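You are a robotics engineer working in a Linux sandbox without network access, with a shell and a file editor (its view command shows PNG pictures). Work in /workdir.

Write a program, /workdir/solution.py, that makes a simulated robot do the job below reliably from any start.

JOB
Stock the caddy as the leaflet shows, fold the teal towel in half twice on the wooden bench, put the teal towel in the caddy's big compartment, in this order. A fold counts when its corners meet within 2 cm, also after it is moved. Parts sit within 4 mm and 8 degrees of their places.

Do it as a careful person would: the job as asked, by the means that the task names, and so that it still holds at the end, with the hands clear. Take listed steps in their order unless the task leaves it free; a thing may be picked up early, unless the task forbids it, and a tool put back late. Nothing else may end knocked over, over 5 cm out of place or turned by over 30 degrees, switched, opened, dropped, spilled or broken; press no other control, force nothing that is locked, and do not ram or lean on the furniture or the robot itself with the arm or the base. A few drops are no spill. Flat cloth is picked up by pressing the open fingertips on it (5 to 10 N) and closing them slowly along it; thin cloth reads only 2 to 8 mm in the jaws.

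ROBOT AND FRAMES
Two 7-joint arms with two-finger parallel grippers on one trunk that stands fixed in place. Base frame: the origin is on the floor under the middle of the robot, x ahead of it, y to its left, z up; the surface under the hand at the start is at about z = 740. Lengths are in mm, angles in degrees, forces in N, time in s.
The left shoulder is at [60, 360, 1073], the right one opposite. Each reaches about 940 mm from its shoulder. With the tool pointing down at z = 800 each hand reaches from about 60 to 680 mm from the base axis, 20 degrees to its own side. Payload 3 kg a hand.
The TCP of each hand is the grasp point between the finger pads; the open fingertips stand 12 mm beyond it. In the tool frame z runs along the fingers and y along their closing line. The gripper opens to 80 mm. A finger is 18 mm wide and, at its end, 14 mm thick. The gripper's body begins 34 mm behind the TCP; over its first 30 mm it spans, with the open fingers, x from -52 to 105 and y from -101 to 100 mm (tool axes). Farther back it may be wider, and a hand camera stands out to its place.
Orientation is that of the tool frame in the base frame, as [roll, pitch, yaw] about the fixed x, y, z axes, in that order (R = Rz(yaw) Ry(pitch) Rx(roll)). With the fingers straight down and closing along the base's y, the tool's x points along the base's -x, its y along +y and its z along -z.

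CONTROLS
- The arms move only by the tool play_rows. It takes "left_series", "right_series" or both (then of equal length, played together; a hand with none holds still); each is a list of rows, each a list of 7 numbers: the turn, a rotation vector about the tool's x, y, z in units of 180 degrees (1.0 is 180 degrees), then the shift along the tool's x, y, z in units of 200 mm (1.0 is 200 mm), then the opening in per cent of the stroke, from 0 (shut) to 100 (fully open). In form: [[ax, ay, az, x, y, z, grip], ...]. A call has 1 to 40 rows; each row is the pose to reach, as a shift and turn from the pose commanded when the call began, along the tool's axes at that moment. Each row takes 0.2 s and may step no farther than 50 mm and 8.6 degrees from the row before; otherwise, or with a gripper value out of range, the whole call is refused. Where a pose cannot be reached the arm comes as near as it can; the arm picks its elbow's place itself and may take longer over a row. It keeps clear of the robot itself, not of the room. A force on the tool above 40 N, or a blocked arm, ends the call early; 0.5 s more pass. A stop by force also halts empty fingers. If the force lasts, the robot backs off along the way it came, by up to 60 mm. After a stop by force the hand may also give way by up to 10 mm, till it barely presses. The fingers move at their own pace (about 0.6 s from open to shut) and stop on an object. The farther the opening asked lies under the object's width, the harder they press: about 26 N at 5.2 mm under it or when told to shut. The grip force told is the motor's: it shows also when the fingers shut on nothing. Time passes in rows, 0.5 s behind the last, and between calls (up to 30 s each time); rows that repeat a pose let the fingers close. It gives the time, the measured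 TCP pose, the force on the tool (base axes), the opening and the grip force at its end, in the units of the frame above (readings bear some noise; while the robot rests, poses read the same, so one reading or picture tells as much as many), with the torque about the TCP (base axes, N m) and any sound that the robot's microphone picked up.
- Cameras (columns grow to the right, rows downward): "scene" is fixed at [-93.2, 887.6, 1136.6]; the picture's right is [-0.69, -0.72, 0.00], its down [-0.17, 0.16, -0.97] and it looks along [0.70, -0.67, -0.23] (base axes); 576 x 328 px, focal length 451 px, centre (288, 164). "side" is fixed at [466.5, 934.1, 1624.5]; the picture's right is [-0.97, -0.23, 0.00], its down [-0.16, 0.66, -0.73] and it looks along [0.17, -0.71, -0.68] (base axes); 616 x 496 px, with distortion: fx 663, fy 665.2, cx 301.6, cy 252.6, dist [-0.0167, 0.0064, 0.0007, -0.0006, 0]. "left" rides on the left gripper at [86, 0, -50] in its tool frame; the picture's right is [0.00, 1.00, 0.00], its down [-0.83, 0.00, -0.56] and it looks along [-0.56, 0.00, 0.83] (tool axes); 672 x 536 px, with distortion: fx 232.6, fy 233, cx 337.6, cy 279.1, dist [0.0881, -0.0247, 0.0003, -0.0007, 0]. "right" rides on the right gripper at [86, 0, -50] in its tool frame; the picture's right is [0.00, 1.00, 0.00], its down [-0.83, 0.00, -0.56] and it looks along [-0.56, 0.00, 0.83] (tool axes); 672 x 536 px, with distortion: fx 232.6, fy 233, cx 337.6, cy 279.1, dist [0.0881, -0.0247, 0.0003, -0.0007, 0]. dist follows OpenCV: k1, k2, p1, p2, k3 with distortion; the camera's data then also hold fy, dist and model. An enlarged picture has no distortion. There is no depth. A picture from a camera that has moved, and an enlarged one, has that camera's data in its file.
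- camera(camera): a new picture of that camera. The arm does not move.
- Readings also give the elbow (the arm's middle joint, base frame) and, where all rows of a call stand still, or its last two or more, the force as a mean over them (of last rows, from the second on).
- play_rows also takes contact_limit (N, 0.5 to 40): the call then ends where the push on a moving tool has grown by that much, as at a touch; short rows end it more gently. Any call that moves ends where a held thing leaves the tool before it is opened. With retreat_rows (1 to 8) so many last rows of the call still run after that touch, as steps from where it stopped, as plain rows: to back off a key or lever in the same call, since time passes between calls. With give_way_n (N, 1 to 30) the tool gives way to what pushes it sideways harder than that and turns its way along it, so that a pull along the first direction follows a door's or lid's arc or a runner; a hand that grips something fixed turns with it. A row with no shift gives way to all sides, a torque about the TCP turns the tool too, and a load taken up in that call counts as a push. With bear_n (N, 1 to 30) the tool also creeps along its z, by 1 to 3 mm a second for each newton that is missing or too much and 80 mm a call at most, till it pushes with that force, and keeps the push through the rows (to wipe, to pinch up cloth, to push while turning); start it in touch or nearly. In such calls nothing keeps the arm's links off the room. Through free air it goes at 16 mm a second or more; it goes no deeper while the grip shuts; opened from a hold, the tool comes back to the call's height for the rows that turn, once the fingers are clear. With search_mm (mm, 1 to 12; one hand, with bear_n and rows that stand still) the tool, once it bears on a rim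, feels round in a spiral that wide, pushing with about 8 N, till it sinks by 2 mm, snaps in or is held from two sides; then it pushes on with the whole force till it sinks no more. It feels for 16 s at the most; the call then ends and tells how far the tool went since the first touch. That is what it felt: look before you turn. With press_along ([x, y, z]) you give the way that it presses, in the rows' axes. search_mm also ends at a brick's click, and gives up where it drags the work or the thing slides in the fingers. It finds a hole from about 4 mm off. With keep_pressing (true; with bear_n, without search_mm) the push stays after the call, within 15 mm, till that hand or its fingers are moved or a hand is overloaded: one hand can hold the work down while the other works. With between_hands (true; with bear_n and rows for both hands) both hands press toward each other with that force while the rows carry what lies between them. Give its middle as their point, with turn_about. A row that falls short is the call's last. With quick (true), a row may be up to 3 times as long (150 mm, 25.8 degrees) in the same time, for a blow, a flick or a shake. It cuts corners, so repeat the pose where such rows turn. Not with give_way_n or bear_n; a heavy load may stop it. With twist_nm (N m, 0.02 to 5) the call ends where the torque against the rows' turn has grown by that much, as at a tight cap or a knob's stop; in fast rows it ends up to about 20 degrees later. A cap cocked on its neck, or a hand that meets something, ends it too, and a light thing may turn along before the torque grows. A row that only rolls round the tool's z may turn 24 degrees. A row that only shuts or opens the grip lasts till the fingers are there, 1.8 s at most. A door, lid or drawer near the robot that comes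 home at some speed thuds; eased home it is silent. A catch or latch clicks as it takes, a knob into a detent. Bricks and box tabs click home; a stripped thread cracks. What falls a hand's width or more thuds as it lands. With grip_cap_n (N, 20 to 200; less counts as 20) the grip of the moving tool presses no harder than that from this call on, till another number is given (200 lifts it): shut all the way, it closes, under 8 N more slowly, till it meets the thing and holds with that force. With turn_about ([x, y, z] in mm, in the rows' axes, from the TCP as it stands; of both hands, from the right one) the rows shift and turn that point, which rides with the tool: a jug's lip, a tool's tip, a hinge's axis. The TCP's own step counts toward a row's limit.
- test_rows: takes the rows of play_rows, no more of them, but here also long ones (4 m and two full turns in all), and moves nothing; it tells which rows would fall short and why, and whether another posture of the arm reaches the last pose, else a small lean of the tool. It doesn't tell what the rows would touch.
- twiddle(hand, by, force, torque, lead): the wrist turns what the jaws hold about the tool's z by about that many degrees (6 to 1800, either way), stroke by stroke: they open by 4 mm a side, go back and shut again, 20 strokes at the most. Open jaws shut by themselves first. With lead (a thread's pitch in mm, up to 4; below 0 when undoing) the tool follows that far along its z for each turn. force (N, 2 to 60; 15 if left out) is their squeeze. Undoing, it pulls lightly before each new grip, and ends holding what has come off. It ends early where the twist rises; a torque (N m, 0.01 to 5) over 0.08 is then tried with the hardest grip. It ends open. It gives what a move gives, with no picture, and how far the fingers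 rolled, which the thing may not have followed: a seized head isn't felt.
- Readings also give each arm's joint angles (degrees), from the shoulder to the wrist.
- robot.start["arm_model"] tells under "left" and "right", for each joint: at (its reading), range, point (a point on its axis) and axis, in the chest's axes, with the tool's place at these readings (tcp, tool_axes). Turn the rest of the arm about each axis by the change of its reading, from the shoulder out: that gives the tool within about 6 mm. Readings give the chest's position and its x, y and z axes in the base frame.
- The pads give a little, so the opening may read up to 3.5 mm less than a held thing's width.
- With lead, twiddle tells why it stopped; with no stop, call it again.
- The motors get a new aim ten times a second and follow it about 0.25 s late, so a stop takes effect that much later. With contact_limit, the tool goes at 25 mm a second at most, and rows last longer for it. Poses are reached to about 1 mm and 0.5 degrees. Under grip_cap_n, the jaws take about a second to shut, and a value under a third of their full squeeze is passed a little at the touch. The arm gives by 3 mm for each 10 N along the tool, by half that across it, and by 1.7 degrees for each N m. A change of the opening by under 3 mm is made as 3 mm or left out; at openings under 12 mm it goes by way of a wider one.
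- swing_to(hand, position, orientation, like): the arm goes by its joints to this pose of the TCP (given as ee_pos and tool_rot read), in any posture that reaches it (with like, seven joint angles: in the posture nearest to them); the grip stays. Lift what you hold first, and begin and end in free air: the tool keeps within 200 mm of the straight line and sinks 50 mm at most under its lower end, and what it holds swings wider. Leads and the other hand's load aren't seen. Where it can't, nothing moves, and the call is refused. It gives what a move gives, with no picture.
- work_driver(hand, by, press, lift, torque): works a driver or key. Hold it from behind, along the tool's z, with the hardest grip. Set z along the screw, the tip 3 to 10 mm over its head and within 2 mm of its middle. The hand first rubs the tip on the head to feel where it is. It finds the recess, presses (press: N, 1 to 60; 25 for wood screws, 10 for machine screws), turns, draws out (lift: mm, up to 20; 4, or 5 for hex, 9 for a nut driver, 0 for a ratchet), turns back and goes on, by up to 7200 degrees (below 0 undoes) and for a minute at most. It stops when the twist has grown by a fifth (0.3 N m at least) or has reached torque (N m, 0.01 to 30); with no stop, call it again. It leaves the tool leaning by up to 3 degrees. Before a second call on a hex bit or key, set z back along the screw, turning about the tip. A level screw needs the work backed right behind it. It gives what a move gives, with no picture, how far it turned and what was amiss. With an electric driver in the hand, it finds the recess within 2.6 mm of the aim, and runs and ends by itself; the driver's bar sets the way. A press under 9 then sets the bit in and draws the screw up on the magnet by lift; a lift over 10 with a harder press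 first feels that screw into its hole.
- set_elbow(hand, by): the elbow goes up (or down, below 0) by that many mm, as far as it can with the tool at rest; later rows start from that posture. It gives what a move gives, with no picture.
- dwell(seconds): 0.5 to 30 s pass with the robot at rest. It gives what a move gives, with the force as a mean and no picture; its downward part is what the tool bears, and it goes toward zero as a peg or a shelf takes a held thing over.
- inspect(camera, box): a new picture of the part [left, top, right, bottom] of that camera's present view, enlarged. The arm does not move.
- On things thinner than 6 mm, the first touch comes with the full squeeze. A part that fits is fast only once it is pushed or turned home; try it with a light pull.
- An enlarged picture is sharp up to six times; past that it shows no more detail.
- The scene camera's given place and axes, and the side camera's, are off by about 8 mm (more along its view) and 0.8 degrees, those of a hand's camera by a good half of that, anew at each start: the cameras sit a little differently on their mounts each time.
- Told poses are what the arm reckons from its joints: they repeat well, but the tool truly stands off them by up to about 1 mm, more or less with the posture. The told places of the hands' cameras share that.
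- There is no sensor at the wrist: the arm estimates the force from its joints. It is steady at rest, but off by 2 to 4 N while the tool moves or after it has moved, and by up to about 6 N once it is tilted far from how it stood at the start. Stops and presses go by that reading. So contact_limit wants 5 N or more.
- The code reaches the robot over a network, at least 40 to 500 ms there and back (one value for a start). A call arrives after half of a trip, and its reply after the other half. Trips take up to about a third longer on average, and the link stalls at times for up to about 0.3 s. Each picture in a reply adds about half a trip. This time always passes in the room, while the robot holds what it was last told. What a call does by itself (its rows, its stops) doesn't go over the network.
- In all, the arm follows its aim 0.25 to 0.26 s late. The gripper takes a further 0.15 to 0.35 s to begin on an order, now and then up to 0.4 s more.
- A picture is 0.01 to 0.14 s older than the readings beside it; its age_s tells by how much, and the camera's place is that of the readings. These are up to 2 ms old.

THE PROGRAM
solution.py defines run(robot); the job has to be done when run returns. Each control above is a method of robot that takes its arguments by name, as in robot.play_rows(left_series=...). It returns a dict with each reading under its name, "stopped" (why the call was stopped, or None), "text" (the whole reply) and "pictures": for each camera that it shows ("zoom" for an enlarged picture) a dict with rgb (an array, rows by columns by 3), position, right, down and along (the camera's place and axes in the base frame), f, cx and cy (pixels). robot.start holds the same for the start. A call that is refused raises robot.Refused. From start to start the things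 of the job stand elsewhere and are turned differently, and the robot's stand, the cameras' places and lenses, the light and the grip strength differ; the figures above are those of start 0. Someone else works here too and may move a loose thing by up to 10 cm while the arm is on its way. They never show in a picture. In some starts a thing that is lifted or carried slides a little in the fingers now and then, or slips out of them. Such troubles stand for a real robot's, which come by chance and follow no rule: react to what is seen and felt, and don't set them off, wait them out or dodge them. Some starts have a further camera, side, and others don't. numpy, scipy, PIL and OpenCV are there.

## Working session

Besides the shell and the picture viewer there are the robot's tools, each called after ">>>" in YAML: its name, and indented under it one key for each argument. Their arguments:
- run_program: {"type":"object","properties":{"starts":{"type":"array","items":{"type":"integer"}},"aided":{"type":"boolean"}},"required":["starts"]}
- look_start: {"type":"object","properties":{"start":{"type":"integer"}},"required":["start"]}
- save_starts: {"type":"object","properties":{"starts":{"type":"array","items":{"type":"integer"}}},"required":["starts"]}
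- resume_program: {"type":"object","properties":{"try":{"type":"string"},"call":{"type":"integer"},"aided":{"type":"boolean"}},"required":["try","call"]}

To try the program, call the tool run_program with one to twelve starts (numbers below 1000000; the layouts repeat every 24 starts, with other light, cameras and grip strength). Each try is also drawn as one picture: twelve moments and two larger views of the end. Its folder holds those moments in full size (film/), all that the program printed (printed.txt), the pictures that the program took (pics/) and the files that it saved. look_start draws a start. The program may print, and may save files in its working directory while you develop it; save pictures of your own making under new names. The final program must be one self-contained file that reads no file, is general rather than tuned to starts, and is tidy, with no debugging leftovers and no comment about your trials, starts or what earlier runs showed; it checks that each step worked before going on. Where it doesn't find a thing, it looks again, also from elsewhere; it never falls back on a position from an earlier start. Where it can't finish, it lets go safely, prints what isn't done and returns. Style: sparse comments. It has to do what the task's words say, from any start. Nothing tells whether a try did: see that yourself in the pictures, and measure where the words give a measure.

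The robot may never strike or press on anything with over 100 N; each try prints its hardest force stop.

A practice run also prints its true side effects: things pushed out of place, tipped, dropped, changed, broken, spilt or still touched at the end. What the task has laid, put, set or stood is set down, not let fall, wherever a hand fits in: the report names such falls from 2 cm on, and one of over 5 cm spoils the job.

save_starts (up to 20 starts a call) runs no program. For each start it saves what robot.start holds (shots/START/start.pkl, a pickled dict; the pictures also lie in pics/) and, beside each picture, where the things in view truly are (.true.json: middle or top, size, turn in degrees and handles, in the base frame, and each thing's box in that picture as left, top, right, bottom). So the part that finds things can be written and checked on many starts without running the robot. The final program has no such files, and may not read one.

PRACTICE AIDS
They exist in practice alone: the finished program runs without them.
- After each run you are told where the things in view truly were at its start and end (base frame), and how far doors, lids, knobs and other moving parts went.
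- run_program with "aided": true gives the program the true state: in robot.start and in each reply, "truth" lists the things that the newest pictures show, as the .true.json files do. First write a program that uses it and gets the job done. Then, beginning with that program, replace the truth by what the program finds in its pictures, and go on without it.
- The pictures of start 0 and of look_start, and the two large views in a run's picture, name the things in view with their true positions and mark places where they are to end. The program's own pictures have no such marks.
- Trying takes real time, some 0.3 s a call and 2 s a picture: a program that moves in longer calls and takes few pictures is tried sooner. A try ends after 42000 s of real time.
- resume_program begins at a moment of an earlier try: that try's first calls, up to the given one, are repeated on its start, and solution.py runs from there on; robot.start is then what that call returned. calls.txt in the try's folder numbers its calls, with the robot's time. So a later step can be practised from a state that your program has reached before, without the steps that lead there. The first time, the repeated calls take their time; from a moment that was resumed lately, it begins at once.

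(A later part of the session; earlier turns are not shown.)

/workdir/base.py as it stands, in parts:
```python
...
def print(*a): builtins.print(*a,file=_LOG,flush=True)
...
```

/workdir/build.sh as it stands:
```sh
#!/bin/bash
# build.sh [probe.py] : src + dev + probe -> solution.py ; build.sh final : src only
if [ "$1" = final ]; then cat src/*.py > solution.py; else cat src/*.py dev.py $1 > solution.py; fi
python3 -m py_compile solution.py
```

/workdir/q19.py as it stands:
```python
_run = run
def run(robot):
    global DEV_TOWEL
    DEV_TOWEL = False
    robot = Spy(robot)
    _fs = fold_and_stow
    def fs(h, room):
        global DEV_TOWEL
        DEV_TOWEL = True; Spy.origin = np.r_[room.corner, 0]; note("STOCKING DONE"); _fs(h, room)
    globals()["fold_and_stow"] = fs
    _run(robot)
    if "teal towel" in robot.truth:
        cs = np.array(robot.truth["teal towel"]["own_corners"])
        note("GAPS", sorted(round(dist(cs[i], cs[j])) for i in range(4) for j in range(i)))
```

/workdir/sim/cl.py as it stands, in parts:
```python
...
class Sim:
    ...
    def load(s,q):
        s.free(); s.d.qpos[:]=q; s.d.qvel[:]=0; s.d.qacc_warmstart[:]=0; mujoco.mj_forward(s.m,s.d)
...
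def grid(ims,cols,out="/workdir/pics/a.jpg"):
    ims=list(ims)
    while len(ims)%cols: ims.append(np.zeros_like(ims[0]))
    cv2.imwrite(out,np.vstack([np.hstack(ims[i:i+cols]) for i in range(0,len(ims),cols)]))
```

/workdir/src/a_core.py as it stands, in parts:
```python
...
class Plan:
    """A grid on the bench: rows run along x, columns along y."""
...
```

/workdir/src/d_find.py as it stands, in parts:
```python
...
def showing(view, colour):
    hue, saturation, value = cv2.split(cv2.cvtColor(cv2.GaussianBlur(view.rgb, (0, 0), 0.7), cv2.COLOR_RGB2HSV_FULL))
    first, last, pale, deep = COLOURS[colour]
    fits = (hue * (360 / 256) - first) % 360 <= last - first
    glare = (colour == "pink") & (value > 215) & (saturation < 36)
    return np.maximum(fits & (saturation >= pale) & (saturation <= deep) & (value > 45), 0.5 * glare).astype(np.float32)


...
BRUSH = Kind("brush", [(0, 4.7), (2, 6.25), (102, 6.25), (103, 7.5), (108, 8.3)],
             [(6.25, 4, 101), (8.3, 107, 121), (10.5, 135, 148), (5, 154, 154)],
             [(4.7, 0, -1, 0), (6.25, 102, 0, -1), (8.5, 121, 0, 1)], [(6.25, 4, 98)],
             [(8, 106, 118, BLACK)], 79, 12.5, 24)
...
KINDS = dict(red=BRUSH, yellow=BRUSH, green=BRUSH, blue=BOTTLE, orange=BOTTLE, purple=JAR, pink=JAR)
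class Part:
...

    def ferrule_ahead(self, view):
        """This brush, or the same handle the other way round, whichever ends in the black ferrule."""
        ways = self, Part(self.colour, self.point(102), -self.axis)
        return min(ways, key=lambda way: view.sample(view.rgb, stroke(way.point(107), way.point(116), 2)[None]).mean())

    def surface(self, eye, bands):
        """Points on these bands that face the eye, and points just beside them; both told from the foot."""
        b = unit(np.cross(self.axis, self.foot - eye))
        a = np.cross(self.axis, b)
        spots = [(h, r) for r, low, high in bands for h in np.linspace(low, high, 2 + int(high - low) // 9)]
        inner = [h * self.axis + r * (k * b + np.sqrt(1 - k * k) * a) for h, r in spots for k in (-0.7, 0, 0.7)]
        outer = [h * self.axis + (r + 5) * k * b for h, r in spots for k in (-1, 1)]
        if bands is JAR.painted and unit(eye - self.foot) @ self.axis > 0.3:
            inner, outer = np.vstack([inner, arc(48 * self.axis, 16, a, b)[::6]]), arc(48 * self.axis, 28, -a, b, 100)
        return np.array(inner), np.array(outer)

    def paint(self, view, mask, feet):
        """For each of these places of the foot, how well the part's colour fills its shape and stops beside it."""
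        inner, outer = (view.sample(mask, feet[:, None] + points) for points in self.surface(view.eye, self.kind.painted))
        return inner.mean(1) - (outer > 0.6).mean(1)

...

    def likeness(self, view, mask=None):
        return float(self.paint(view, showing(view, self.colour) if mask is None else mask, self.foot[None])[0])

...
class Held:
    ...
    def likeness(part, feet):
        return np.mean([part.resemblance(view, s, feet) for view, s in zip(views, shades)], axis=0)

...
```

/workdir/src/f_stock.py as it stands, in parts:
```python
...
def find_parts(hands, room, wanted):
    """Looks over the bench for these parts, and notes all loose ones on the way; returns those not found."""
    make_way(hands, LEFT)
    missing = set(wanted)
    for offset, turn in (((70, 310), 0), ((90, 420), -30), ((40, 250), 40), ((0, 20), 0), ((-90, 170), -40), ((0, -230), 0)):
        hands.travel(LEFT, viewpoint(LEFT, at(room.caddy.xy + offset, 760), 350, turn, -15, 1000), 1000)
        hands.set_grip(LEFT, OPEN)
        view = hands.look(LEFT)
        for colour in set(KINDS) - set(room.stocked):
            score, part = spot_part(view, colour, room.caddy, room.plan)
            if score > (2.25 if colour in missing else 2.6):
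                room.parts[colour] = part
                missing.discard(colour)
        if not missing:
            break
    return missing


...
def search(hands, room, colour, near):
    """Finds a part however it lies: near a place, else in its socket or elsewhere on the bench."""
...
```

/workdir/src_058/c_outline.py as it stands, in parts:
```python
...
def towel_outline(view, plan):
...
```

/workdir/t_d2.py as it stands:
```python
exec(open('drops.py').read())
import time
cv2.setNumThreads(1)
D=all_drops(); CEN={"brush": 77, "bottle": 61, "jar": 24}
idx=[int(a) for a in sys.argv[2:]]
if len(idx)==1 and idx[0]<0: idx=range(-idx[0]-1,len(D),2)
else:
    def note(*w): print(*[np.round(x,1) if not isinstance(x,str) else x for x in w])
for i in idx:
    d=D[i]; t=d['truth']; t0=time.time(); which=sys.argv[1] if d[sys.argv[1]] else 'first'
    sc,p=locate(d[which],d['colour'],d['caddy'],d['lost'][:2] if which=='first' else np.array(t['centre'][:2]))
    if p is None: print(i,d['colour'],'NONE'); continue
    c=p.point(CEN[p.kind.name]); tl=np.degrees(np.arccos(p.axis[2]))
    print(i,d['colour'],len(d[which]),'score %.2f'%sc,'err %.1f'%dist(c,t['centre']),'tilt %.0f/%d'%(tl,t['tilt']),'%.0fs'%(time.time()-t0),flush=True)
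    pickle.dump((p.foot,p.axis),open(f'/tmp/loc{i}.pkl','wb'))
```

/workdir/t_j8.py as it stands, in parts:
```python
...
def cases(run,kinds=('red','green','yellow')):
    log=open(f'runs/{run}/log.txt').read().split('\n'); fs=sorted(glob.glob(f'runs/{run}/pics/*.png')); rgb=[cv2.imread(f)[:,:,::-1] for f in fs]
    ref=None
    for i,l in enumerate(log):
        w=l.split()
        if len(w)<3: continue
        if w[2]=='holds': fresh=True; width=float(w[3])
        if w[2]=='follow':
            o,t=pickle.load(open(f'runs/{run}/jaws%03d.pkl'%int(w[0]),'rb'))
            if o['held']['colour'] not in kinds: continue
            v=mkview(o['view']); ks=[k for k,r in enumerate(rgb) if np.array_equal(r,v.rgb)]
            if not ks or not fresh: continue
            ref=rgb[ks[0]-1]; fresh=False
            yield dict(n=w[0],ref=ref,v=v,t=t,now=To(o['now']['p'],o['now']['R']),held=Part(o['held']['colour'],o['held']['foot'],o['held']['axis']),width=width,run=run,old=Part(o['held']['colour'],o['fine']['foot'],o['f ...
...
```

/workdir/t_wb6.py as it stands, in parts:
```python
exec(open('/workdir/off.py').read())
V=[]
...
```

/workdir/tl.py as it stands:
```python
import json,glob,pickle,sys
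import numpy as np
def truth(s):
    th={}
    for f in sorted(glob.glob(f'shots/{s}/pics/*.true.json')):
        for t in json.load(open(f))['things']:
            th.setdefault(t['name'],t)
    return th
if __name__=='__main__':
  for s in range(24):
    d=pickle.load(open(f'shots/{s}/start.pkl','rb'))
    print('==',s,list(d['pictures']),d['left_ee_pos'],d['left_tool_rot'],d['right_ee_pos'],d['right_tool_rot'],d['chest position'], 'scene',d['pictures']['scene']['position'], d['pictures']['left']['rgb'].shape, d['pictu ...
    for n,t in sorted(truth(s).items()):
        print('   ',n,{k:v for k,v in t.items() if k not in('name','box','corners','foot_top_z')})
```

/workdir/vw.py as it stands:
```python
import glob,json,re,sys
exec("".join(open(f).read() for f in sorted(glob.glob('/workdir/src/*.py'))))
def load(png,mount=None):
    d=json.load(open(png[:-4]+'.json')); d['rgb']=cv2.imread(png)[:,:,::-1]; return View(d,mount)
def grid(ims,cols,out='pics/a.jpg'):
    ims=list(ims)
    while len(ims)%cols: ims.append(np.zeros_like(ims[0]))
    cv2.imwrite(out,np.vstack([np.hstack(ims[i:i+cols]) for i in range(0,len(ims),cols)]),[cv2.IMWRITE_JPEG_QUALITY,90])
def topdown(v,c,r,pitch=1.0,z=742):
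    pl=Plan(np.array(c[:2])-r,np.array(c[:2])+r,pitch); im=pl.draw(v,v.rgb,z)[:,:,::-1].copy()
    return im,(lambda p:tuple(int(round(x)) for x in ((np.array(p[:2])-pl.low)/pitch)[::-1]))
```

```bash
cd /workdir && python3 - <<'EOF'
def sub(f, a, b):
    s = open(f).read(); assert s.count(a) == 1, (f, a); open(f, 'w').write(s.replace(a, b))
D='src/d_find.py'; F='src/f_stock.py'
s=open(D).read(); a=s.index('    def ferrule_ahead('); b=s.index('    def surface(')
open(D,'w').write(s[:a]+s[b:])
sub(D,'''    def likeness(self, view, mask=None):
        return float(self.paint(view, showing(view, self.colour) if mask is None else mask, self.foot[None])[0])''','''    def likeness(self, view):
        return float(self.paint(view, showing(view, self.colour), self.foot[None])[0])''')
sub(F,'if score > (2.25 if colour in missing else 2.6):','if score > (3.1 if KINDS[colour] is BRUSH else 2.5):')
EOF
grep -n "likeness(" src/*.py | cut -c1-150; python3 t_d2.py second -1 2>&1 | tail -8 | cut -c1-200
```

```text
src/d_find.py:299:    def likeness(self, view):
src/d_find.py:445:    def likeness(part, feet):
src/d_find.py:449:        scores = likeness(Part(colour, np.median(feet, 0), axis), feet)
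src/d_find.py:453:        return clarity + float(likeness(part, part.foot[None])[0]) - abs(part.lowest() - FLOOR_Z) / 200, part
src/f_stock.py:163:    note("before grasp", seen.foot, seen.foot - part.foot, "clarity", clarity * 10, "like", seen.likeness(view) * 10)
src/f_stock.py:164:    if clarity < 1.35 or seen.likeness(view) < (0.25 if clarity > 1.7 else 0.4):
src/f_stock.py:281:        note("in place?", colour, seen.foot - seated.foot, clarity * 10, seen.likeness(view) * 10)
src/f_stock.py:282:        if seen.likeness(view) > 0.25 and dist(seen.foot, seated.foot) < (9 if seen.kind is BRUSH else 4):
30 blue 4 score 3.50 err 1.1 tilt 89/90 7s
32 purple 4 score 3.14 err 1.9 tilt 0/0 5s
34 green 4 score 3.50 err 1.3 tilt 88/88 6s
36 pink 4 score 3.69 err 1.7 tilt 96/96 6s
38 red 3 score 2.47 err 2.3 tilt 90/88 6s
40 orange 3 score 3.32 err 2.1 tilt 0/0 5s
42 orange 3 score 3.08 err 3.2 tilt 0/0 5s
44 pink 4 score 2.60 err 2.7 tilt 30/25 5s
```

```bash
cd /workdir && ./build.sh q19.py && cp -r src src_060
```

```text
(no output)
```

>>> run_program:
  starts: [96,99,101,107,109,111,112,114,115,116,118,119]
  aided: true

```text
start 96: the program ran to its end; ended at 528 s after 309 calls; force stops 1, the hardest at 40 N; side effects: none; picture: runs/060_start96/film.png
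truly, at the start (base frame, mm): grey caddy middle [726.0, 94.0, 762.0], turned -110.0 degrees; green brush middle [652.0, 425.0, 758.0], turned -90.0 degrees; red brush middle [652.0, 385.0, 758.0], turned -90.0 degrees; yellow brush middle [652.0, 345.0, 758.0], turned -90.0 degrees; orange bottle middle [858.0, 419.0, 805.0], turned -90.0 degrees; blue bottle middle [858.0, 351.0, 805.0], turned -90.0 degrees; purple jar middle [784.0, 349.0, 768.0], turned -90.0 degrees; pink jar middle [784.0, 421.0, 768.0], turned -90.0 degrees; teal towel middle [691.0, -304.0, 759.0], its own corners [[695.0, -267.0, 742.0], [781.0, -342.0, 741.0], [719.0, -344.0, 783.0], [552.0, -250.0, 741.0]], 34% lying open; wooden bench top [930.0, 150.0, 740.0], turned -90.0 degrees; caddy's big compartment top [712.0, 136.0, 744.0], turned -110.0 degrees
truly, at the end (base frame, mm): grey caddy middle [706.0, 94.0, 762.0], turned -110.0 degrees; green brush middle [792.0, 15.0, 821.0], turned -152.0 degrees; red brush middle [821.0, 100.0, 821.0], turned -127.0 degrees; yellow brush middle [806.0, 58.0, 821.0], turned -157.0 degrees; orange bottle middle [769.0, -44.0, 805.0], turned -61.0 degrees; blue bottle middle [844.0, 158.0, 805.0], turned -125.0 degrees; purple jar middle [688.0, -14.0, 768.0], turned -92.0 degrees; pink jar middle [598.0, 19.0, 768.0], turned -145.0 degrees; teal towel middle [698.0, 157.0, 748.0], its own corners [[748.0, 68.0, 745.0], [725.0, 72.0, 750.0], [733.0, 64.0, 748.0], [742.0, 67.0, 746.0]], 28% lying open; wooden bench top [930.0, 150.0, 740.0], turned -90.0 degrees; caddy's big compartment top [692.0, 137.0, 744.0], turned -110.0 degrees; white drying tray middle [730.0, 384.0, 749.0], turned -90.0 degrees; caddy leaflet middle [1059.0, 86.0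, 873.0], turned -90.0 degrees
Done: the caddy is stocked, and the towel lies folded in its big compartment.

start 99: the program ran to its end; ended at 567 s after 292 calls; force stops 0; side effects: none; picture: runs/060_start99/film.png
truly, at the start (base frame, mm): grey caddy middle [744.0, 43.0, 762.0], turned 105.0 degrees; green brush middle [652.0, 375.0, 758.0], turned -90.0 degrees; red brush middle [652.0, 335.0, 758.0], turned -90.0 degrees; yellow brush middle [652.0, 295.0, 758.0], turned -90.0 degrees; orange bottle middle [860.0, 420.0, 801.0], turned -21.0 degrees; blue bottle middle [846.0, 293.0, 805.0], turned 167.0 degrees; purple jar middle [784.0, 299.0, 768.0], turned -90.0 degrees; pink jar middle [784.0, 371.0, 768.0], turned -90.0 degrees; teal towel middle [671.0, -364.0, 758.0], its own corners [[691.0, -338.0, 741.0], [737.0, -435.0, 741.0], [688.0, -403.0, 791.0], [577.0, -264.0, 741.0]], 29% lying open; wooden bench top [930.0, 100.0, 740.0], turned -90.0 degrees; caddy's big compartment top [780.0, 16.0, 744.0], turned 105.0 degrees; white drying tray middle [730.0, 334.0, 749.0], turned -90.0 degrees
truly, at the end (base frame, mm): grey caddy middle [744.0, 43.0, 762.0], turned 105.0 degrees; green brush middle [629.0, 58.0, 821.0], turned -142.0 degrees; red brush middle [652.0, -29.0, 821.0], turned 138.0 degrees; yellow brush middle [641.0, 15.0, 821.0], turned -87.0 degrees; orange bottle middle [613.0, 118.0, 805.0], turned -47.0 degrees; blue bottle middle [670.0, -89.0, 805.0], turned 123.0 degrees; purple jar middle [697.0, 142.0, 768.0], turned -144.0 degrees; pink jar middle [789.0, 166.0, 768.0], turned -102.0 degrees; teal towel middle [775.0, 34.0, 748.0], its own corners [[864.0, -6.0, 745.0], [860.0,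 -8.0, 748.0], [860.0, -16.0, 747.0], [859.0, -9.0, 746.0]], 28% lying open; wooden bench top [930.0, 100.0, 740.0], turned -90.0 degrees; caddy's big compartment top [780.0, 16.0, 744.0], turned 105.0 degrees; caddy leaflet middle [1032.0, 83.0, 873.0], turned -88.0 degrees; white drying tray middle [730.0, 335.0, 749.0], turned -90.0 degrees
Done: the caddy is stocked, and the towel lies folded in its big compartment.

start 101: the program ran to its end; ended at 789 s after 441 calls; force stops 0; side effects: none; picture: runs/060_start101/film.png
truly, at the start (base frame, mm): grey caddy middle [735.0, -21.0, 762.0], turned -162.0 degrees; green brush middle [652.0, 275.0, 758.0], turned -90.0 degrees; red brush middle [652.0, 235.0, 758.0], turned -90.0 degrees; yellow brush middle [652.0, 195.0, 758.0], turned -90.0 degrees; orange bottle middle [821.0, 390.0, 801.0], turned 63.0 degrees; blue bottle middle [858.0, 201.0, 805.0], turned -90.0 degrees; purple jar middle [784.0, 199.0, 768.0], turned -90.0 degrees; pink jar middle [784.0, 271.0, 768.0], turned -90.0 degrees; teal towel middle [709.0, -463.0, 763.0], its own corners [[725.0, -443.0, 741.0], [760.0, -536.0, 741.0], [735.0, -499.0, 793.0], [600.0, -396.0, 741.0]], 26% lying open; wooden bench top [930.0, 0.0, 740.0], turned -90.0 degrees; caddy's big compartment top [759.0, 16.0, 744.0], turned -162.0 degrees; white drying tray middle [730.0, 235.0, 749.0], turned -90.0 degrees
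truly, at the end (base frame, mm): grey caddy middle [717.0, -19.0, 762.0], turned -161.0 degrees; green brush middle [708.0, -135.0, 821.0], turned -164.0 degrees; red brush middle [794.0, -106.0, 821.0], turned -150.0 degrees; yellow brush middle [751.0, -121.0, 821.0], turned -152.0 degrees; orange bottle middle [648.0, -157.0, 805.0], turned 27.0 degrees; blue bottle middle [854.0, -86.0, 805.0], turned -110.0 degrees; purple jar middle [621.0, -74.0, 768.0], turned -52.0 degrees; pink jar middle [589.0, 18.0, 768.0], turned -179.0 degrees; teal towel middle [733.0, 16.0, 753.0], its own corners [[801.0, 93.0, 748.0], [801.0, 87.0, 745.0], [797.0, 54.0, 745.0], [763.0, 104.0, 745.0]], 26% lying open; wooden bench top [930.0, 0.0, 740.0], turned -90.0 degrees; caddy's big compartment top [741.0, 18.0, 744.0], turned -161.0 degrees; white drying tray middle [730.0, 235.0, 749.0], turned -90.0 degrees; caddy leaflet middle [1045.0, 11.0, 873.0], turned -88.0 degrees
Done: the caddy is stocked, and the towel lies folded in its big compartment.

start 107: the program ran to its end; ended at 587 s after 280 calls; force stops 0; side effects: none; picture: runs/060_start107/film.png
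truly, at the start (base frame, mm): grey caddy middle [736.0, -32.0, 762.0], turned 68.0 degrees; green brush middle [652.0, 325.0, 758.0], turned -90.0 degrees; red brush middle [652.0, 285.0, 758.0], turned -90.0 degrees; yellow brush middle [652.0, 245.0, 758.0], turned -90.0 degrees; orange bottle middle [880.0, 420.0, 801.0], turned 165.0 degrees; blue bottle middle [859.0, 260.0, 805.0], turned -90.0 degrees; purple jar middle [784.0, 249.0, 768.0], turned -90.0 degrees; pink jar middle [784.0, 321.0, 768.0], turned -90.0 degrees; teal towel middle [685.0, -424.0, 759.0], its own corners [[706.0, -407.0, 741.0], [684.0, -513.0, 741.0], [671.0, -486.0, 798.0], [614.0, -301.0, 741.0]], 28% lying open; wooden bench top [930.0, 50.0, 740.0], turned -90.0 degrees; caddy's big compartment top [749.0, -75.0, 744.0], turned 68.0 degrees
truly, at the end (base frame, mm): grey caddy middle [736.0, -32.0, 762.0], turned 68.0 degrees; green brush middle [654.0, 50.0, 821.0], turned -157.0 degrees; red brush middle [620.0, -34.0, 821.0], turned -152.0 degrees; yellow brush middle [636.0, 8.0, 821.0], turned -158.0 degrees; orange bottle middle [677.0, 108.0, 805.0], turned 130.0 degrees; blue bottle middle [597.0, -91.0, 805.0], turned -36.0 degrees; purple jar middle [759.0, 76.0, 768.0], turned 158.0 degrees; pink jar middle [847.0, 39.0, 768.0], turned -55.0 degrees; teal towel middle [758.0, -63.0, 748.0], its own corners [[794.0, -155.0, 746.0], [796.0, -151.0, 745.0], [806.0, -153.0, 750.0], [795.0, -155.0, 748.0]], 28% lying open; wooden bench top [930.0, 50.0, 740.0], turned -90.0 degrees; caddy's big compartment top [749.0, -75.0, 744.0], turned 68.0 degrees; white drying tray middle [730.0, 285.0, 749.0], turned -90.0 degrees
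Done: the caddy is stocked, and the towel lies folded in its big compartment.

start 109: the program ran to its end; ended at 811 s after 381 calls; force stops 0; side effects: none; picture: runs/060_start109/film.png
truly, at the start (base frame, mm): grey caddy middle [702.0, 123.0, 762.0], turned -78.0 degrees; green brush middle [652.0, 425.0, 758.0], turned -90.0 degrees; red brush middle [652.0, 385.0, 758.0], turned -90.0 degrees; yellow brush middle [652.0, 345.0, 758.0], turned -90.0 degrees; orange bottle middle [853.0, 526.0, 801.0], turned 115.0 degrees; blue bottle middle [858.0, 351.0, 805.0], turned -90.0 degrees; purple jar middle [784.0, 349.0, 768.0], turned -90.0 degrees; pink jar middle [784.0, 421.0, 768.0], turned -90.0 degrees; teal towel middle [670.0, -253.0, 761.0], its own corners [[688.0, -242.0, 741.0], [750.0, -300.0, 741.0], [687.0, -294.0, 800.0], [565.0, -172.0, 741.0]], 29% lying open; wooden bench top [930.0, 150.0, 740.0], turned -90.0 degrees; caddy's big compartment top [668.0, 151.0, 744.0], turned -78.0 degrees; white drying tray middle [730.0, 385.0, 749.0], turned -90.0 degrees
truly, at the end (base frame, mm): grey caddy middle [701.0, 123.0, 762.0], turned -78.0 degrees; green brush middle [815.0, 101.0, 821.0], turned -133.0 degrees; red brush middle [796.0, 190.0, 821.0], turned -85.0 degrees; yellow brush middle [805.0, 146.0, 821.0], turned -124.0 degrees; orange bottle middle [828.0, 39.0, 805.0], turned 72.0 degrees; blue bottle middle [784.0, 251.0, 805.0], turned -64.0 degrees; purple jar middle [744.0, 22.0, 768.0], turned -89.0 degrees; pink jar middle [649.0, 3.0, 768.0], turned -109.0 degrees; teal towel middle [663.0, 168.0, 749.0], its own corners [[746.0, 116.0, 746.0], [745.0, 121.0, 750.0], [745.0, 106.0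, 749.0], [738.0, 113.0, 747.0]], 27% lying open; wooden bench top [930.0, 150.0, 740.0], turned -90.0 degrees; caddy's big compartment top [666.0, 152.0, 744.0], turned -78.0 degrees; white drying tray middle [731.0, 384.0, 749.0], turned -90.0 degrees; caddy leaflet middle [1044.0, 278.0, 873.0], turned -97.0 degrees
Done: the caddy is stocked, and the towel lies folded in its big compartment.

start 111: the program ran to its end; ended at 642 s after 322 calls; force stops 0; side effects: none; picture: runs/060_start111/film.png
truly, at the start (base frame, mm): grey caddy middle [738.0, -65.0, 762.0], turned 142.0 degrees; green brush middle [652.0, 275.0, 758.0], turned -90.0 degrees; red brush middle [652.0, 235.0, 758.0], turned -90.0 degrees; yellow brush middle [652.0, 195.0, 758.0], turned -90.0 degrees; orange bottle middle [932.0, 357.0, 801.0], turned -46.0 degrees; blue bottle middle [858.0, 201.0, 805.0], turned -90.0 degrees; purple jar middle [784.0, 199.0, 768.0], turned -90.0 degrees; pink jar middle [784.0, 271.0, 768.0], turned -90.0 degrees; teal towel middle [680.0, -484.0, 761.0], its own corners [[697.0, -478.0, 742.0], [758.0, -556.0, 741.0], [713.0, -519.0, 796.0], [566.0, -396.0, 741.0]], 30% lying open; wooden bench top [930.0, 0.0, 740.0], turned -90.0 degrees; caddy's big compartment top [782.0, -65.0, 744.0], turned 142.0 degrees; white drying tray middle [730.0, 235.0, 749.0], turned -90.0 degrees
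truly, at the end (base frame, mm): grey caddy middle [738.0, -66.0, 762.0], turned 142.0 degrees; green brush middle [637.0, -121.0, 821.0], turned 140.0 degrees; red brush middle [708.0, -177.0, 821.0], turned 177.0 degrees; yellow brush middle [672.0, -149.0, 821.0], turned 158.0 degrees; orange bottle middle [587.0, -83.0, 805.0], turned -149.0 degrees; blue bottle middle [757.0, -217.0, 805.0], turned 78.0 degrees; purple jar middle [641.0, -14.0, 768.0], turned -110.0 degrees; pink jar middle [700.0, 61.0, 768.0], turned -90.0 degrees; teal towel middle [764.0, -54.0, 748.0], its own corners [[858.0, -40.0, 745.0], [859.0, -38.0, 750.0], [865.0, -49.0, 749.0], [862.0, -46.0, 746.0]], 27% lying open; wooden bench top [930.0, 0.0, 740.0], turned -90.0 degrees; caddy's big compartment top [783.0, -65.0, 744.0], turned 142.0 degrees; white drying tray middle [730.0, 235.0, 749.0], turned -90.0 degrees; caddy leaflet middle [1070.0, -1.0, 873.0], turned -94.0 degrees
Done: the caddy is stocked, and the towel lies folded in its big compartment.

start 112: the program ran to its end; ended at 389 s after 174 calls; force stops 0; side effects: none; picture: runs/060_start112/film.png
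truly, at the start (base frame, mm): grey caddy middle [730.0, -27.0, 762.0], turned 8.0 degrees; green brush middle [652.0, 325.0, 758.0], turned -90.0 degrees; red brush middle [652.0, 285.0, 758.0], turned -90.0 degrees; yellow brush middle [652.0, 245.0, 758.0], turned -90.0 degrees; orange bottle middle [858.0, 319.0, 805.0], turned -90.0 degrees; blue bottle middle [845.0, 202.0, 801.0], turned -33.0 degrees; purple jar middle [784.0, 249.0, 768.0], turned -90.0 degrees; pink jar middle [784.0, 321.0, 768.0], turned -90.0 degrees; teal towel middle [712.0, -384.0, 760.0], its own corners [[727.0, -360.0, 741.0], [802.0, -414.0, 754.0], [753.0, -421.0, 765.0], [597.0, -332.0, 741.0]], 31% lying open; wooden bench top [930.0, 50.0, 740.0], turned -90.0 degrees; caddy's big compartment top [699.0, -59.0, 744.0], turned 8.0 degrees
truly, at the end (base frame, mm): grey caddy middle [732.0, -26.0, 762.0], turned 8.0 degrees; green brush middle [827.0, -29.0, 769.0], turned -173.0 degrees; red brush middle [652.0, 285.0, 758.0], turned -90.0 degrees; yellow brush middle [652.0, 245.0, 758.0], turned -90.0 degrees; orange bottle middle [858.0, 319.0, 805.0], turned -90.0 degrees; blue bottle middle [845.0, 202.0, 801.0], turned -33.0 degrees; purple jar middle [784.0, 249.0, 768.0], turned -90.0 degrees; pink jar middle [784.0, 321.0, 768.0], turned -90.0 degrees; teal towel middle [712.0, -384.0, 760.0], its own corners [[727.0, -360.0, 741.0], [802.0, -414.0, 754.0], [753.0, -421.0, 765.0], [597.0, -332.0, 741.0]], 31% lying open; wooden bench top [930.0, 50.0, 740.0], turned -90.0 degrees; caddy's big compartment top [701.0, -59.0, 744.0], turned 8.0 degrees; caddy leaflet middle [1033.0, -7.0, 873.0], turned -84.0 degrees; white drying tray middle [730.0, 285.0, 749.0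], turned -90.0 degrees
Not done: the caddy is not stocked; the towel is not folded and put away (the green brush is not in its socket).

start 114: the program ran to its end; ended at 543 s after 296 calls; force stops 0; side effects: none; picture: runs/060_start114/film.png
truly, at the start (base frame, mm): grey caddy middle [738.0, -57.0, 762.0], turned 124.0 degrees; green brush middle [652.0, 275.0, 758.0], turned -90.0 degrees; red brush middle [652.0, 235.0, 758.0], turned -90.0 degrees; yellow brush middle [652.0, 195.0, 758.0], turned -90.0 degrees; orange bottle middle [839.0, 383.0, 801.0], turned 124.0 degrees; blue bottle middle [858.0, 201.0, 805.0], turned -90.0 degrees; purple jar middle [784.0, 199.0, 768.0], turned -90.0 degrees; pink jar middle [784.0, 271.0, 768.0], turned -90.0 degrees; teal towel middle [714.0, -494.0, 761.0], its own corners [[724.0, -475.0, 741.0], [806.0, -534.0, 741.0], [747.0, -526.0, 787.0], [582.0, -446.0, 741.0]], 31% lying open; wooden bench top [930.0, 0.0, 740.0], turned -90.0 degrees; caddy's big compartment top [780.0, -71.0, 744.0], turned 124.0 degrees; white drying tray middle [730.0, 235.0, 749.0], turned -90.0 degrees
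truly, at the end (base frame, mm): grey caddy middle [738.0, -56.0, 762.0], turned 124.0 degrees; green brush middle [624.0, -79.0, 821.0], turned -94.0 degrees; red brush middle [674.0, -154.0, 821.0], turned 167.0 degrees; yellow brush middle [649.0, -115.0, 821.0], turned -85.0 degrees; orange bottle middle [588.0, -28.0, 805.0], turned 59.0 degrees; blue bottle middle [710.0, -206.0, 805.0], turned -6.0 degrees; purple jar middle [661.0, 22.0, 768.0], turned -126.0 degrees; pink jar middle [740.0, 76.0, 768.0], turned -105.0 degrees; teal towel middle [773.0, -55.0, 748.0], its own corners [[871.0, -71.0, 750.0], [869.0, -84.0, 749.0], [869.0, -83.0, 747.0], [864.0, -76.0, 745.0]], 28% lying open; wooden bench top [930.0, 0.0, 740.0], turned -90.0 degrees; caddy's big compartment top [781.0, -70.0, 744.0], turned 124.0 degrees; white drying tray middle [730.0, 236.0, 749.0], turned -90.0 degrees; caddy leaflet middle [1075.0, 63.0, 873.0], turned -98.0 degrees
Done: the caddy is stocked, and the towel lies folded in its big compartment.

start 115: the program ran to its end; ended at 574 s after 334 calls; force stops 0; side effects: none; picture: runs/060_start115/film.png
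truly, at the start (base frame, mm): grey caddy middle [731.0, 67.0, 762.0], turned -169.0 degrees; green brush middle [652.0, 375.0, 758.0], turned -90.0 degrees; red brush middle [652.0, 335.0, 758.0], turned -90.0 degrees; yellow brush middle [652.0, 295.0, 758.0], turned -90.0 degrees; orange bottle middle [858.0, 369.0, 805.0], turned -90.0 degrees; blue bottle middle [861.0, 312.0, 805.0], turned -123.0 degrees; purple jar middle [784.0, 299.0, 768.0], turned -90.0 degrees; pink jar middle [784.0, 371.0, 768.0], turned -90.0 degrees; teal towel middle [672.0, -261.0, 761.0], its own corners [[682.0, -240.0, 741.0], [732.0, -328.0, 741.0], [714.0, -281.0, 787.0], [559.0, -172.0, 741.0]], 28% lying open; wooden bench top [930.0, 100.0, 740.0], turned -90.0 degrees; caddy's big compartment top [760.0, 101.0, 744.0], turned -169.0 degrees; white drying tray middle [730.0, 335.0, 749.0], turned -90.0 degrees
truly, at the end (base frame, mm): grey caddy middle [696.0, 70.0, 762.0], turned -168.0 degrees; green brush middle [675.0, -44.0, 821.0], turned -168.0 degrees; red brush middle [763.0, -25.0, 821.0], turned -155.0 degrees; yellow brush middle [718.0, -35.0, 821.0], turned -150.0 degrees; orange bottle middle [613.0, -57.0, 805.0], turned -106.0 degrees; blue bottle middle [824.0, -12.0, 805.0], turned 115.0 degrees; purple jar middle [595.0, 28.0, 768.0], turned -61.0 degrees; pink jar middle [575.0, 122.0, 768.0], turned -43.0 degrees; teal towel middle [713.0, 103.0, 748.0], its own corners [[761.0, 189.0, 745.0], [764.0, 186.0, 750.0], [770.0, 187.0, 748.0], [768.0, 185.0, 745.0]], 27% lying open; wooden bench top [930.0, 100.0, 740.0], turned -90.0 degrees; caddy's big compartment top [725.0, 104.0, 744.0], turned -168.0 degrees; white drying tray middle [730.0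, 335.0, 749.0], turned -90.0 degrees; caddy leaflet middle [1045.0, 128.0, 873.0], turned -81.0 degrees
Done: the caddy is stocked, and the towel lies folded in its big compartment.

start 116: the program ran to its end; ended at 597 s after 321 calls; force stops 0; side effects: none; picture: runs/060_start116/film.png
truly, at the start (base frame, mm): grey caddy middle [748.0, 154.0, 762.0], turned -124.0 degrees; green brush middle [652.0, 475.0, 758.0], turned -90.0 degrees; red brush middle [652.0, 435.0, 758.0], turned -90.0 degrees; yellow brush middle [652.0, 395.0, 758.0], turned -90.0 degrees; orange bottle middle [855.0, 454.0, 805.0], turned -99.0 degrees; blue bottle middle [858.0, 401.0, 805.0], turned -90.0 degrees; purple jar middle [784.0, 399.0, 768.0], turned -90.0 degrees; pink jar middle [784.0, 471.0, 768.0], turned -90.0 degrees; teal towel middle [675.0, -214.0, 759.0], its own corners [[693.0, -212.0, 741.0], [728.0, -285.0, 741.0], [655.0, -281.0, 775.0], [610.0, -79.0, 741.0]], 32% lying open; wooden bench top [930.0, 200.0, 740.0], turned -90.0 degrees; caddy's big compartment top [744.0, 199.0, 744.0], turned -124.0 degrees
truly, at the end (base frame, mm): grey caddy middle [748.0, 154.0, 762.0], turned -124.0 degrees; green brush middle [812.0, 58.0, 821.0], turned -130.0 degrees; red brush middle [862.0, 133.0, 821.0], turned -142.0 degrees; yellow brush middle [837.0, 95.0, 821.0], turned -118.0 degrees; orange bottle middle [779.0, 6.0, 805.0], turned -79.0 degrees; blue bottle middle [896.0, 186.0, 805.0], turned 139.0 degrees; purple jar middle [705.0, 54.0, 768.0], turned -100.0 degrees; pink jar middle [625.0, 107.0, 768.0], turned -150.0 degrees; teal towel middle [732.0, 187.0, 748.0], its own corners [[704.0, 279.0, 745.0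], [705.0, 280.0, 750.0], [715.0, 286.0, 750.0], [716.0, 281.0, 745.0]], 28% lying open; wooden bench top [930.0, 200.0, 740.0], turned -90.0 degrees; caddy's big compartment top [744.0, 199.0, 744.0], turned -124.0 degrees; white drying tray middle [730.0, 435.0, 749.0], turned -90.0 degrees; caddy leaflet middle [1063.0, 181.0, 873.0], turned -90.0 degrees
Done: the caddy is stocked, and the towel lies folded in its big compartment.

start 118: the program ran to its end; ended at 602 s after 359 calls; force stops 0; side effects: none; picture: runs/060_start118/film.png
truly, at the start (base frame, mm): grey caddy middle [702.0, 162.0, 762.0], turned -80.0 degrees; green brush middle [652.0, 475.0, 758.0], turned -90.0 degrees; red brush middle [652.0, 435.0, 758.0], turned -90.0 degrees; yellow brush middle [652.0, 395.0, 758.0], turned -90.0 degrees; orange bottle middle [825.0, 577.0, 801.0], turned 90.0 degrees; blue bottle middle [858.0, 401.0, 805.0], turned -90.0 degrees; purple jar middle [784.0, 399.0, 768.0], turned -90.0 degrees; pink jar middle [784.0, 471.0, 768.0], turned -90.0 degrees; teal towel middle [669.0, -221.0, 759.0], its own corners [[694.0, -191.0, 741.0], [755.0, -284.0, 741.0], [635.0, -312.0, 767.0], [578.0, -134.0, 741.0]], 35% lying open; wooden bench top [930.0, 200.0, 740.0], turned -90.0 degrees; caddy's big compartment top [668.0, 192.0, 744.0], turned -80.0 degrees; white drying tray middle [730.0, 435.0, 749.0], turned -90.0 degrees
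truly, at the end (base frame, mm): grey caddy middle [701.0, 162.0, 762.0], turned -80.0 degrees; green brush middle [814.0, 137.0, 821.0], turned -126.0 degrees; red brush middle [798.0, 225.0, 821.0], turned -83.0 degrees; yellow brush middle [806.0, 181.0, 821.0], turned -131.0 degrees; orange bottle middle [824.0, 73.0, 805.0], turned 36.0 degrees; blue bottle middle [788.0, 287.0, 805.0], turned -116.0 degrees; purple jar middle [739.0, 59.0, 768.0], turned -54.0 degrees; pink jar middle [644.0, 43.0, 768.0], turned -110.0 degrees; teal towel middle [666.0, 202.0, 748.0], its own corners [[748.0, 144.0, 748.0], [744.0, 146.0, 746.0], [751.0, 151.0, 745.0], [743.0, 148.0, 750.0]], 27% lying open; wooden bench top [930.0, 200.0, 740.0], turned -90.0 degrees; caddy's big compartment top [668.0, 192.0, 744.0], turned -80.0 degrees; white drying tray middle [730.0, 436.0, 749.0], turned -90.0 degrees; caddy leaflet middle [1060.0, 193.0, 873.0], turned -84.0 degrees
Done: the caddy is stocked, and the towel lies folded in its big compartment.

start 119: the program ran to its end; ended at 499 s after 273 calls; force stops 0; side effects: none; picture: runs/060_start119/film.png
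truly, at the start (base frame, mm): grey caddy middle [761.0, -15.0, 762.0], turned 80.0 degrees; green brush middle [652.0, 325.0, 758.0], turned -90.0 degrees; red brush middle [652.0, 285.0, 758.0], turned -90.0 degrees; yellow brush middle [652.0, 245.0, 758.0], turned -90.0 degrees; orange bottle middle [858.0, 319.0, 805.0], turned -90.0 degrees; blue bottle middle [858.0, 251.0, 805.0], turned -90.0 degrees; purple jar middle [784.0, 249.0, 768.0], turned -90.0 degrees; pink jar middle [784.0, 321.0, 768.0], turned -90.0 degrees; teal towel middle [675.0, -389.0, 760.0], its own corners [[693.0, -357.0, 744.0], [747.0, -450.0, 741.0], [688.0, -429.0, 793.0], [582.0, -299.0, 741.0]], 30% lying open; wooden bench top [930.0, 50.0, 740.0], turned -90.0 degrees; caddy's big compartment top [783.0, -55.0, 744.0], turned 80.0 degrees; white drying tray middle [730.0, 285.0, 749.0], turned -90.0 degrees
truly, at the end (base frame, mm): grey caddy middle [760.0, -14.0, 762.0], turned 80.0 degrees; green brush middle [662.0, 50.0, 821.0], turned -152.0 degrees; red brush middle [646.0, -38.0, 821.0], turned -141.0 degrees; yellow brush middle [655.0, 6.0, 821.0], turned -148.0 degrees; orange bottle middle [673.0, 112.0, 805.0], turned -118.0 degrees; blue bottle middle [636.0, -100.0, 805.0], turned -52.0 degrees; purple jar middle [759.0, 96.0, 768.0], turned -165.0 degrees; pink jar middle [855.0, 78.0, 768.0], turned -54.0 degrees; teal towel middle [787.0, -38.0, 748.0], its own corners [[850.0, -114.0, 749.0], [844.0, -121.0, 748.0], [844.0, -120.0, 747.0], [842.0, -112.0, 745.0]], 28% lying open; wooden bench top [930.0, 50.0, 740.0], turned -90.0 degrees; caddy's big compartment top [781.0, -53.0, 744.0], turned 80.0 degrees; caddy leaflet middle [1045.0, 58.0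, 873.0], turned -91.0 degrees; white drying tray middle [730.0, 285.0, 749.0], turned -90.0 degrees
Done: the caddy is stocked, and the towel lies folded in its big compartment.
```

```bash
cd /workdir; for r in runs/060_*; do echo -n "${r##*_}: "; grep -E "GAPS" $r/log.txt | cut -d' ' -f3- | tr '\n' ' '; echo -n " fold1s $(grep -c FOLD1 $r/log.txt) fold2s $(grep -c FOLD2 $r/log.txt) drags $(grep -c ' drag ' $r/log.txt) located $(grep -c located $r/log.txt) left $(grep -c 'left the tool' $r/log.txt) MISSED $(grep -c MISSED $r/log.txt)"; echo; done; grep "stopped" runs/060_start96/log.txt | cut -c1-200 | head
```

```text
start101: GAPS [7,33,39,40,42,60]  fold1s 1 fold2s 1 drags 12 located 2 left 2 MISSED 0
start107: GAPS [2,5,5,11,11,13]  fold1s 1 fold2s 1 drags 7 located 0 left 0 MISSED 0
start109: GAPS [6,9,10,10,11,15]  fold1s 1 fold2s 1 drags 9 located 3 left 2 MISSED 0
start111: GAPS [5,5,7,9,12,13]  fold1s 1 fold2s 1 drags 5 located 1 left 0 MISSED 0
start112: GAPS [51,71,93,133,181,221]  fold1s 0 fold2s 0 drags 0 located 7 left 2 MISSED 2
start114: GAPS [2,9,10,10,13,13]  fold1s 1 fold2s 1 drags 6 located 0 left 0 MISSED 0
start115: GAPS [4,6,6,7,8,10]  fold1s 1 fold2s 1 drags 12 located 0 left 0 MISSED 0
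start116: GAPS [5,7,12,12,12,14]  fold1s 1 fold2s 1 drags 6 located 2 left 0 MISSED 2
start118: GAPS [5,5,7,8,9,10]  fold1s 1 fold2s 1 drags 16 located 0 left 0 MISSED 0
start119: GAPS [1,8,9,9,9,10]  fold1s 1 fold2s 1 drags 6 located 0 left 0 MISSED 0
start96: GAPS [6,10,11,16,18,24]  fold1s 1 fold2s 1 drags 9 located 0 left 0 MISSED 0
start99: GAPS [2,5,6,7,8,11]  fold1s 1 fold2s 1 drags 5 located 1 left 1 MISSED 0
104 178.1 stopped stopped in row 2 (left hand): the force on the tool passed its limit at 40 N (the readings are from after the stop); the commanded pose is now the measured one
```

```bash
cd /workdir && cat > gaps.py <<'EOF'
import re,sys,glob,numpy as np
# corner gaps at each survey after the folds
for f in sys.argv[1:]:
    out=[];stage=0;last=None
    for l in open(f+'/log.txt'):
        if 'FOLD1' in l: stage=1; out.append('|F1')
        if 'FOLD2' in l: stage=2; out.append('|F2')
        if ' stow ' in l: out.append('|S')
        m=re.search(r'TRUTH \w+ (\[\[.*\]\])',l)
        if m and stage:
            c=np.array(eval(m.group(1))); d=sorted(np.linalg.norm(c[i]-c[j]) for i in range(4) for j in range(i))
            s='%d,%d'%(d[0],d[1]) if d[-1]>200 else '%d'%d[-1]
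            if s!=last: out.append(s)
            last=s
    print(f.split('start')[1],' '.join(out))
EOF
python3 gaps.py runs/060_* runs/056_*
```

```text
101 |F1 3,17 2,17 |F2 34 31 30 31 28 27 |S 63 60
107 |F1 2,4 2,8 |F2 4 |S 28 11 12
109 |F1 2,7 3,6 |F2 16 |S 18 15
111 |F1 3,3 2,3 |F2 13 |S 18 12
112 
114 |F1 2,6 3,6 4,5 |F2 7 |S 21 13
115 |F1 1,3 2,3 2,2 1,2 1,3 |F2 8 9 7 6 7 |S 31 10
116 |F1 1,4 2,4 |F2 108 109 |S 27 13
118 |F1 4,7 3,7 6,6 4,7 4,6 |F2 10 |S 20 9
119 |F1 2,5 1,5 3,5 |F2 8 9 |S 28 11 9
96 |F1 2,3 |F2 12 13 12 13 |S 34 28 23
99 |F1 7,10 7,14 |F2 11 12 11 |S 22 13 10
49 |F1 2,5 |F2 13 14 |S 23 10 9
50 
52 |F1 3,20 2,20 |F2 20 21 |S 52 43 42
54 |F1 3,4 4,4 |F2 7 6 |S 27 9
55 |F1 1,3 1,2 1,3 |F2 9 |S 24 9
56 |F1 2,4 1,3 |F2 12 |S 31 10 11
57 |F1 2,3 2,4 |F2 9 10 9 |S 28 8
58 |F1 3,5 5,5 |F2 9 8 |S 28 11 12
60 |F1 3,7 4,7 |F2 11 10 |S 31 8
62 |F1 3,5 2,7 |F2 9 10 |S 35 9 8
65 
69 
```

```bash
cd /workdir && r=runs/060_start101; n=$(grep -n SPREAD $r/log.txt | head -1 | cut -d: -f1); sed -n "$((n-2)),$((n+24))p" $r/log.txt | cut -c1-200; ls $r/pics | grep png | tail -32 | tr '\n' ' '
```

```text
306 571.3   TRUTH right [[-17,54,731],[-12,350,725],[274,348,741],[274,58,741]] top 747.0 open 0.99
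306 571.3 towel [127,203] 0.7 area 95.9 filled 99.1 creases 0 [22.1,18.4] True
306 571.3 SPREAD
308 575.1 swing right [-34,-12,3,137,38,53,33] None
309 579.0 swing left [102,50,-64,87,69,41,102] None
311 580.5   TRUTH left [[-17,54,731],[-12,350,725],[274,348,741],[274,58,741]] top 747.0 open 0.99
311 580.5 as before left 642 100.0
312 580.5   TRUTH right [[-17,54,731],[-12,350,725],[274,348,741],[274,58,741]] top 747.0 open 0.99
312 580.5 as before right 547 100.0
314 586.8 held [2.2,2.2] [-1.2,-0.9,1.8] [2.8,-0.1,2.6]
318 595.5   TRUTH left [[109,58,857],[120,344,832],[26,358,742],[9,64,741]] top 857.0 open 0.56
319 595.5   TRUTH right [[109,58,857],[121,344,832],[26,358,742],[9,64,741]] top 857.0 open 0.56
319 595.5 hem [[26,358],[7,64]]
319 595.5 ends [54,332] [34.2,85.5]
325 610.9 swing left [-30,-26,-1,148,-0,57,-30] None
325 610.9 FOLD1
327 615.2   TRUTH right [[8,66,743],[43,356,745],[26,358,742],[9,64,741]] top 763.0 open 0.52
327 615.2 box [87,206] -3.3 [151,297] 96.3 way [19.9,-79.6]
332 620.6   TRUTH right [[9,66,743],[43,356,745],[26,358,742],[9,64,741]] top 763.0 open 0.52
332 620.6 drag 10.0 [-3.3,0] [[87,206,-3],[115,126,0]] z 752.2 True
336 625.8   TRUTH right [[45,-18,740],[63,272,746],[46,274,742],[45,-20,738]] top 763.0 open 0.51
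336 625.8 box [115,126] 0.2 [151,294] 95.6 way [0.8,1.8]
338 628.4   TRUTH right [[45,-18,740],[63,272,746],[46,274,742],[45,-20,738]] top 763.0 open 0.51
338 628.4 as before right 450 99.8
340 634.4 held [2.9] [-0.6,2.7,5.4]
345 646.3 FOLD2
347 648.2   TRUTH right [[50,264,766],[64,264,742],[45,268,742],[49,256,772]] top 772.0 open 0.27
316_right.png 321_right.png 326_right.png 330_right.png 335_right.png 339_right.png 344_right.png 349_right.png 354_left.png 355_right.png 361_left.png 362_right.png 371_right.png 376_right.png 380_right.png 382_right.png 392_right.png 397_right.png 402_right.png 407_right.png 411_right.png 413_right.png 446_right.png 452_right.png 456_right.png 461_right.png 465_right.png 467_right.png 471_right.png 477_right.png 480_right.png 487_left.png 
```

```bash
cd /workdir && cat > t_v.py <<'EOF'
exec(open('/workdir/off.py').read())
# t_v.py cols run:pic[:radius] ... top-down crops centred on the towel
ims=[]
for a in sys.argv[2:]:
    run,pic,*r=a.split(':'); f=glob.glob(f'runs/{run}/pics/{pic}_*.png')[0]; hand=f[:-4].split('_')[-1]
    log=open(f'runs/{run}/log.txt').read(); ms=re.findall(r'mount (\[.*?\])',log); m=np.array(eval(ms[0 if hand=='right' else -1])) if ms else None
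    v=load(f,m); o=towel_outline(v,Plan((400,-700),(1000,400),2.0)); rad=float(r[0]) if r else 165
    im,_=topdown(v,o.middle,rad,rad/230,745); im=np.ascontiguousarray(im[::-1,::-1][:460,:460]); cv2.putText(im,a[4:],(3,14),0,0.5,(0,0,255),1); ims.append(im)
grid(ims,int(sys.argv[1]))
EOF
ls runs/060_start96/pics | grep png | tail -14 | tr '\n' ' '; python3 t_v.py 3 060_start101:371 060_start101:392:110 060_start101:487:130
```

```text
290_right.png 295_right.png 299_right.png 302_right.png 311_right.png 317_right.png 321_right.png 326_right.png 330_right.png 333_right.png 337_left.png 343_left.png 346_left.png 352_left.png 
```

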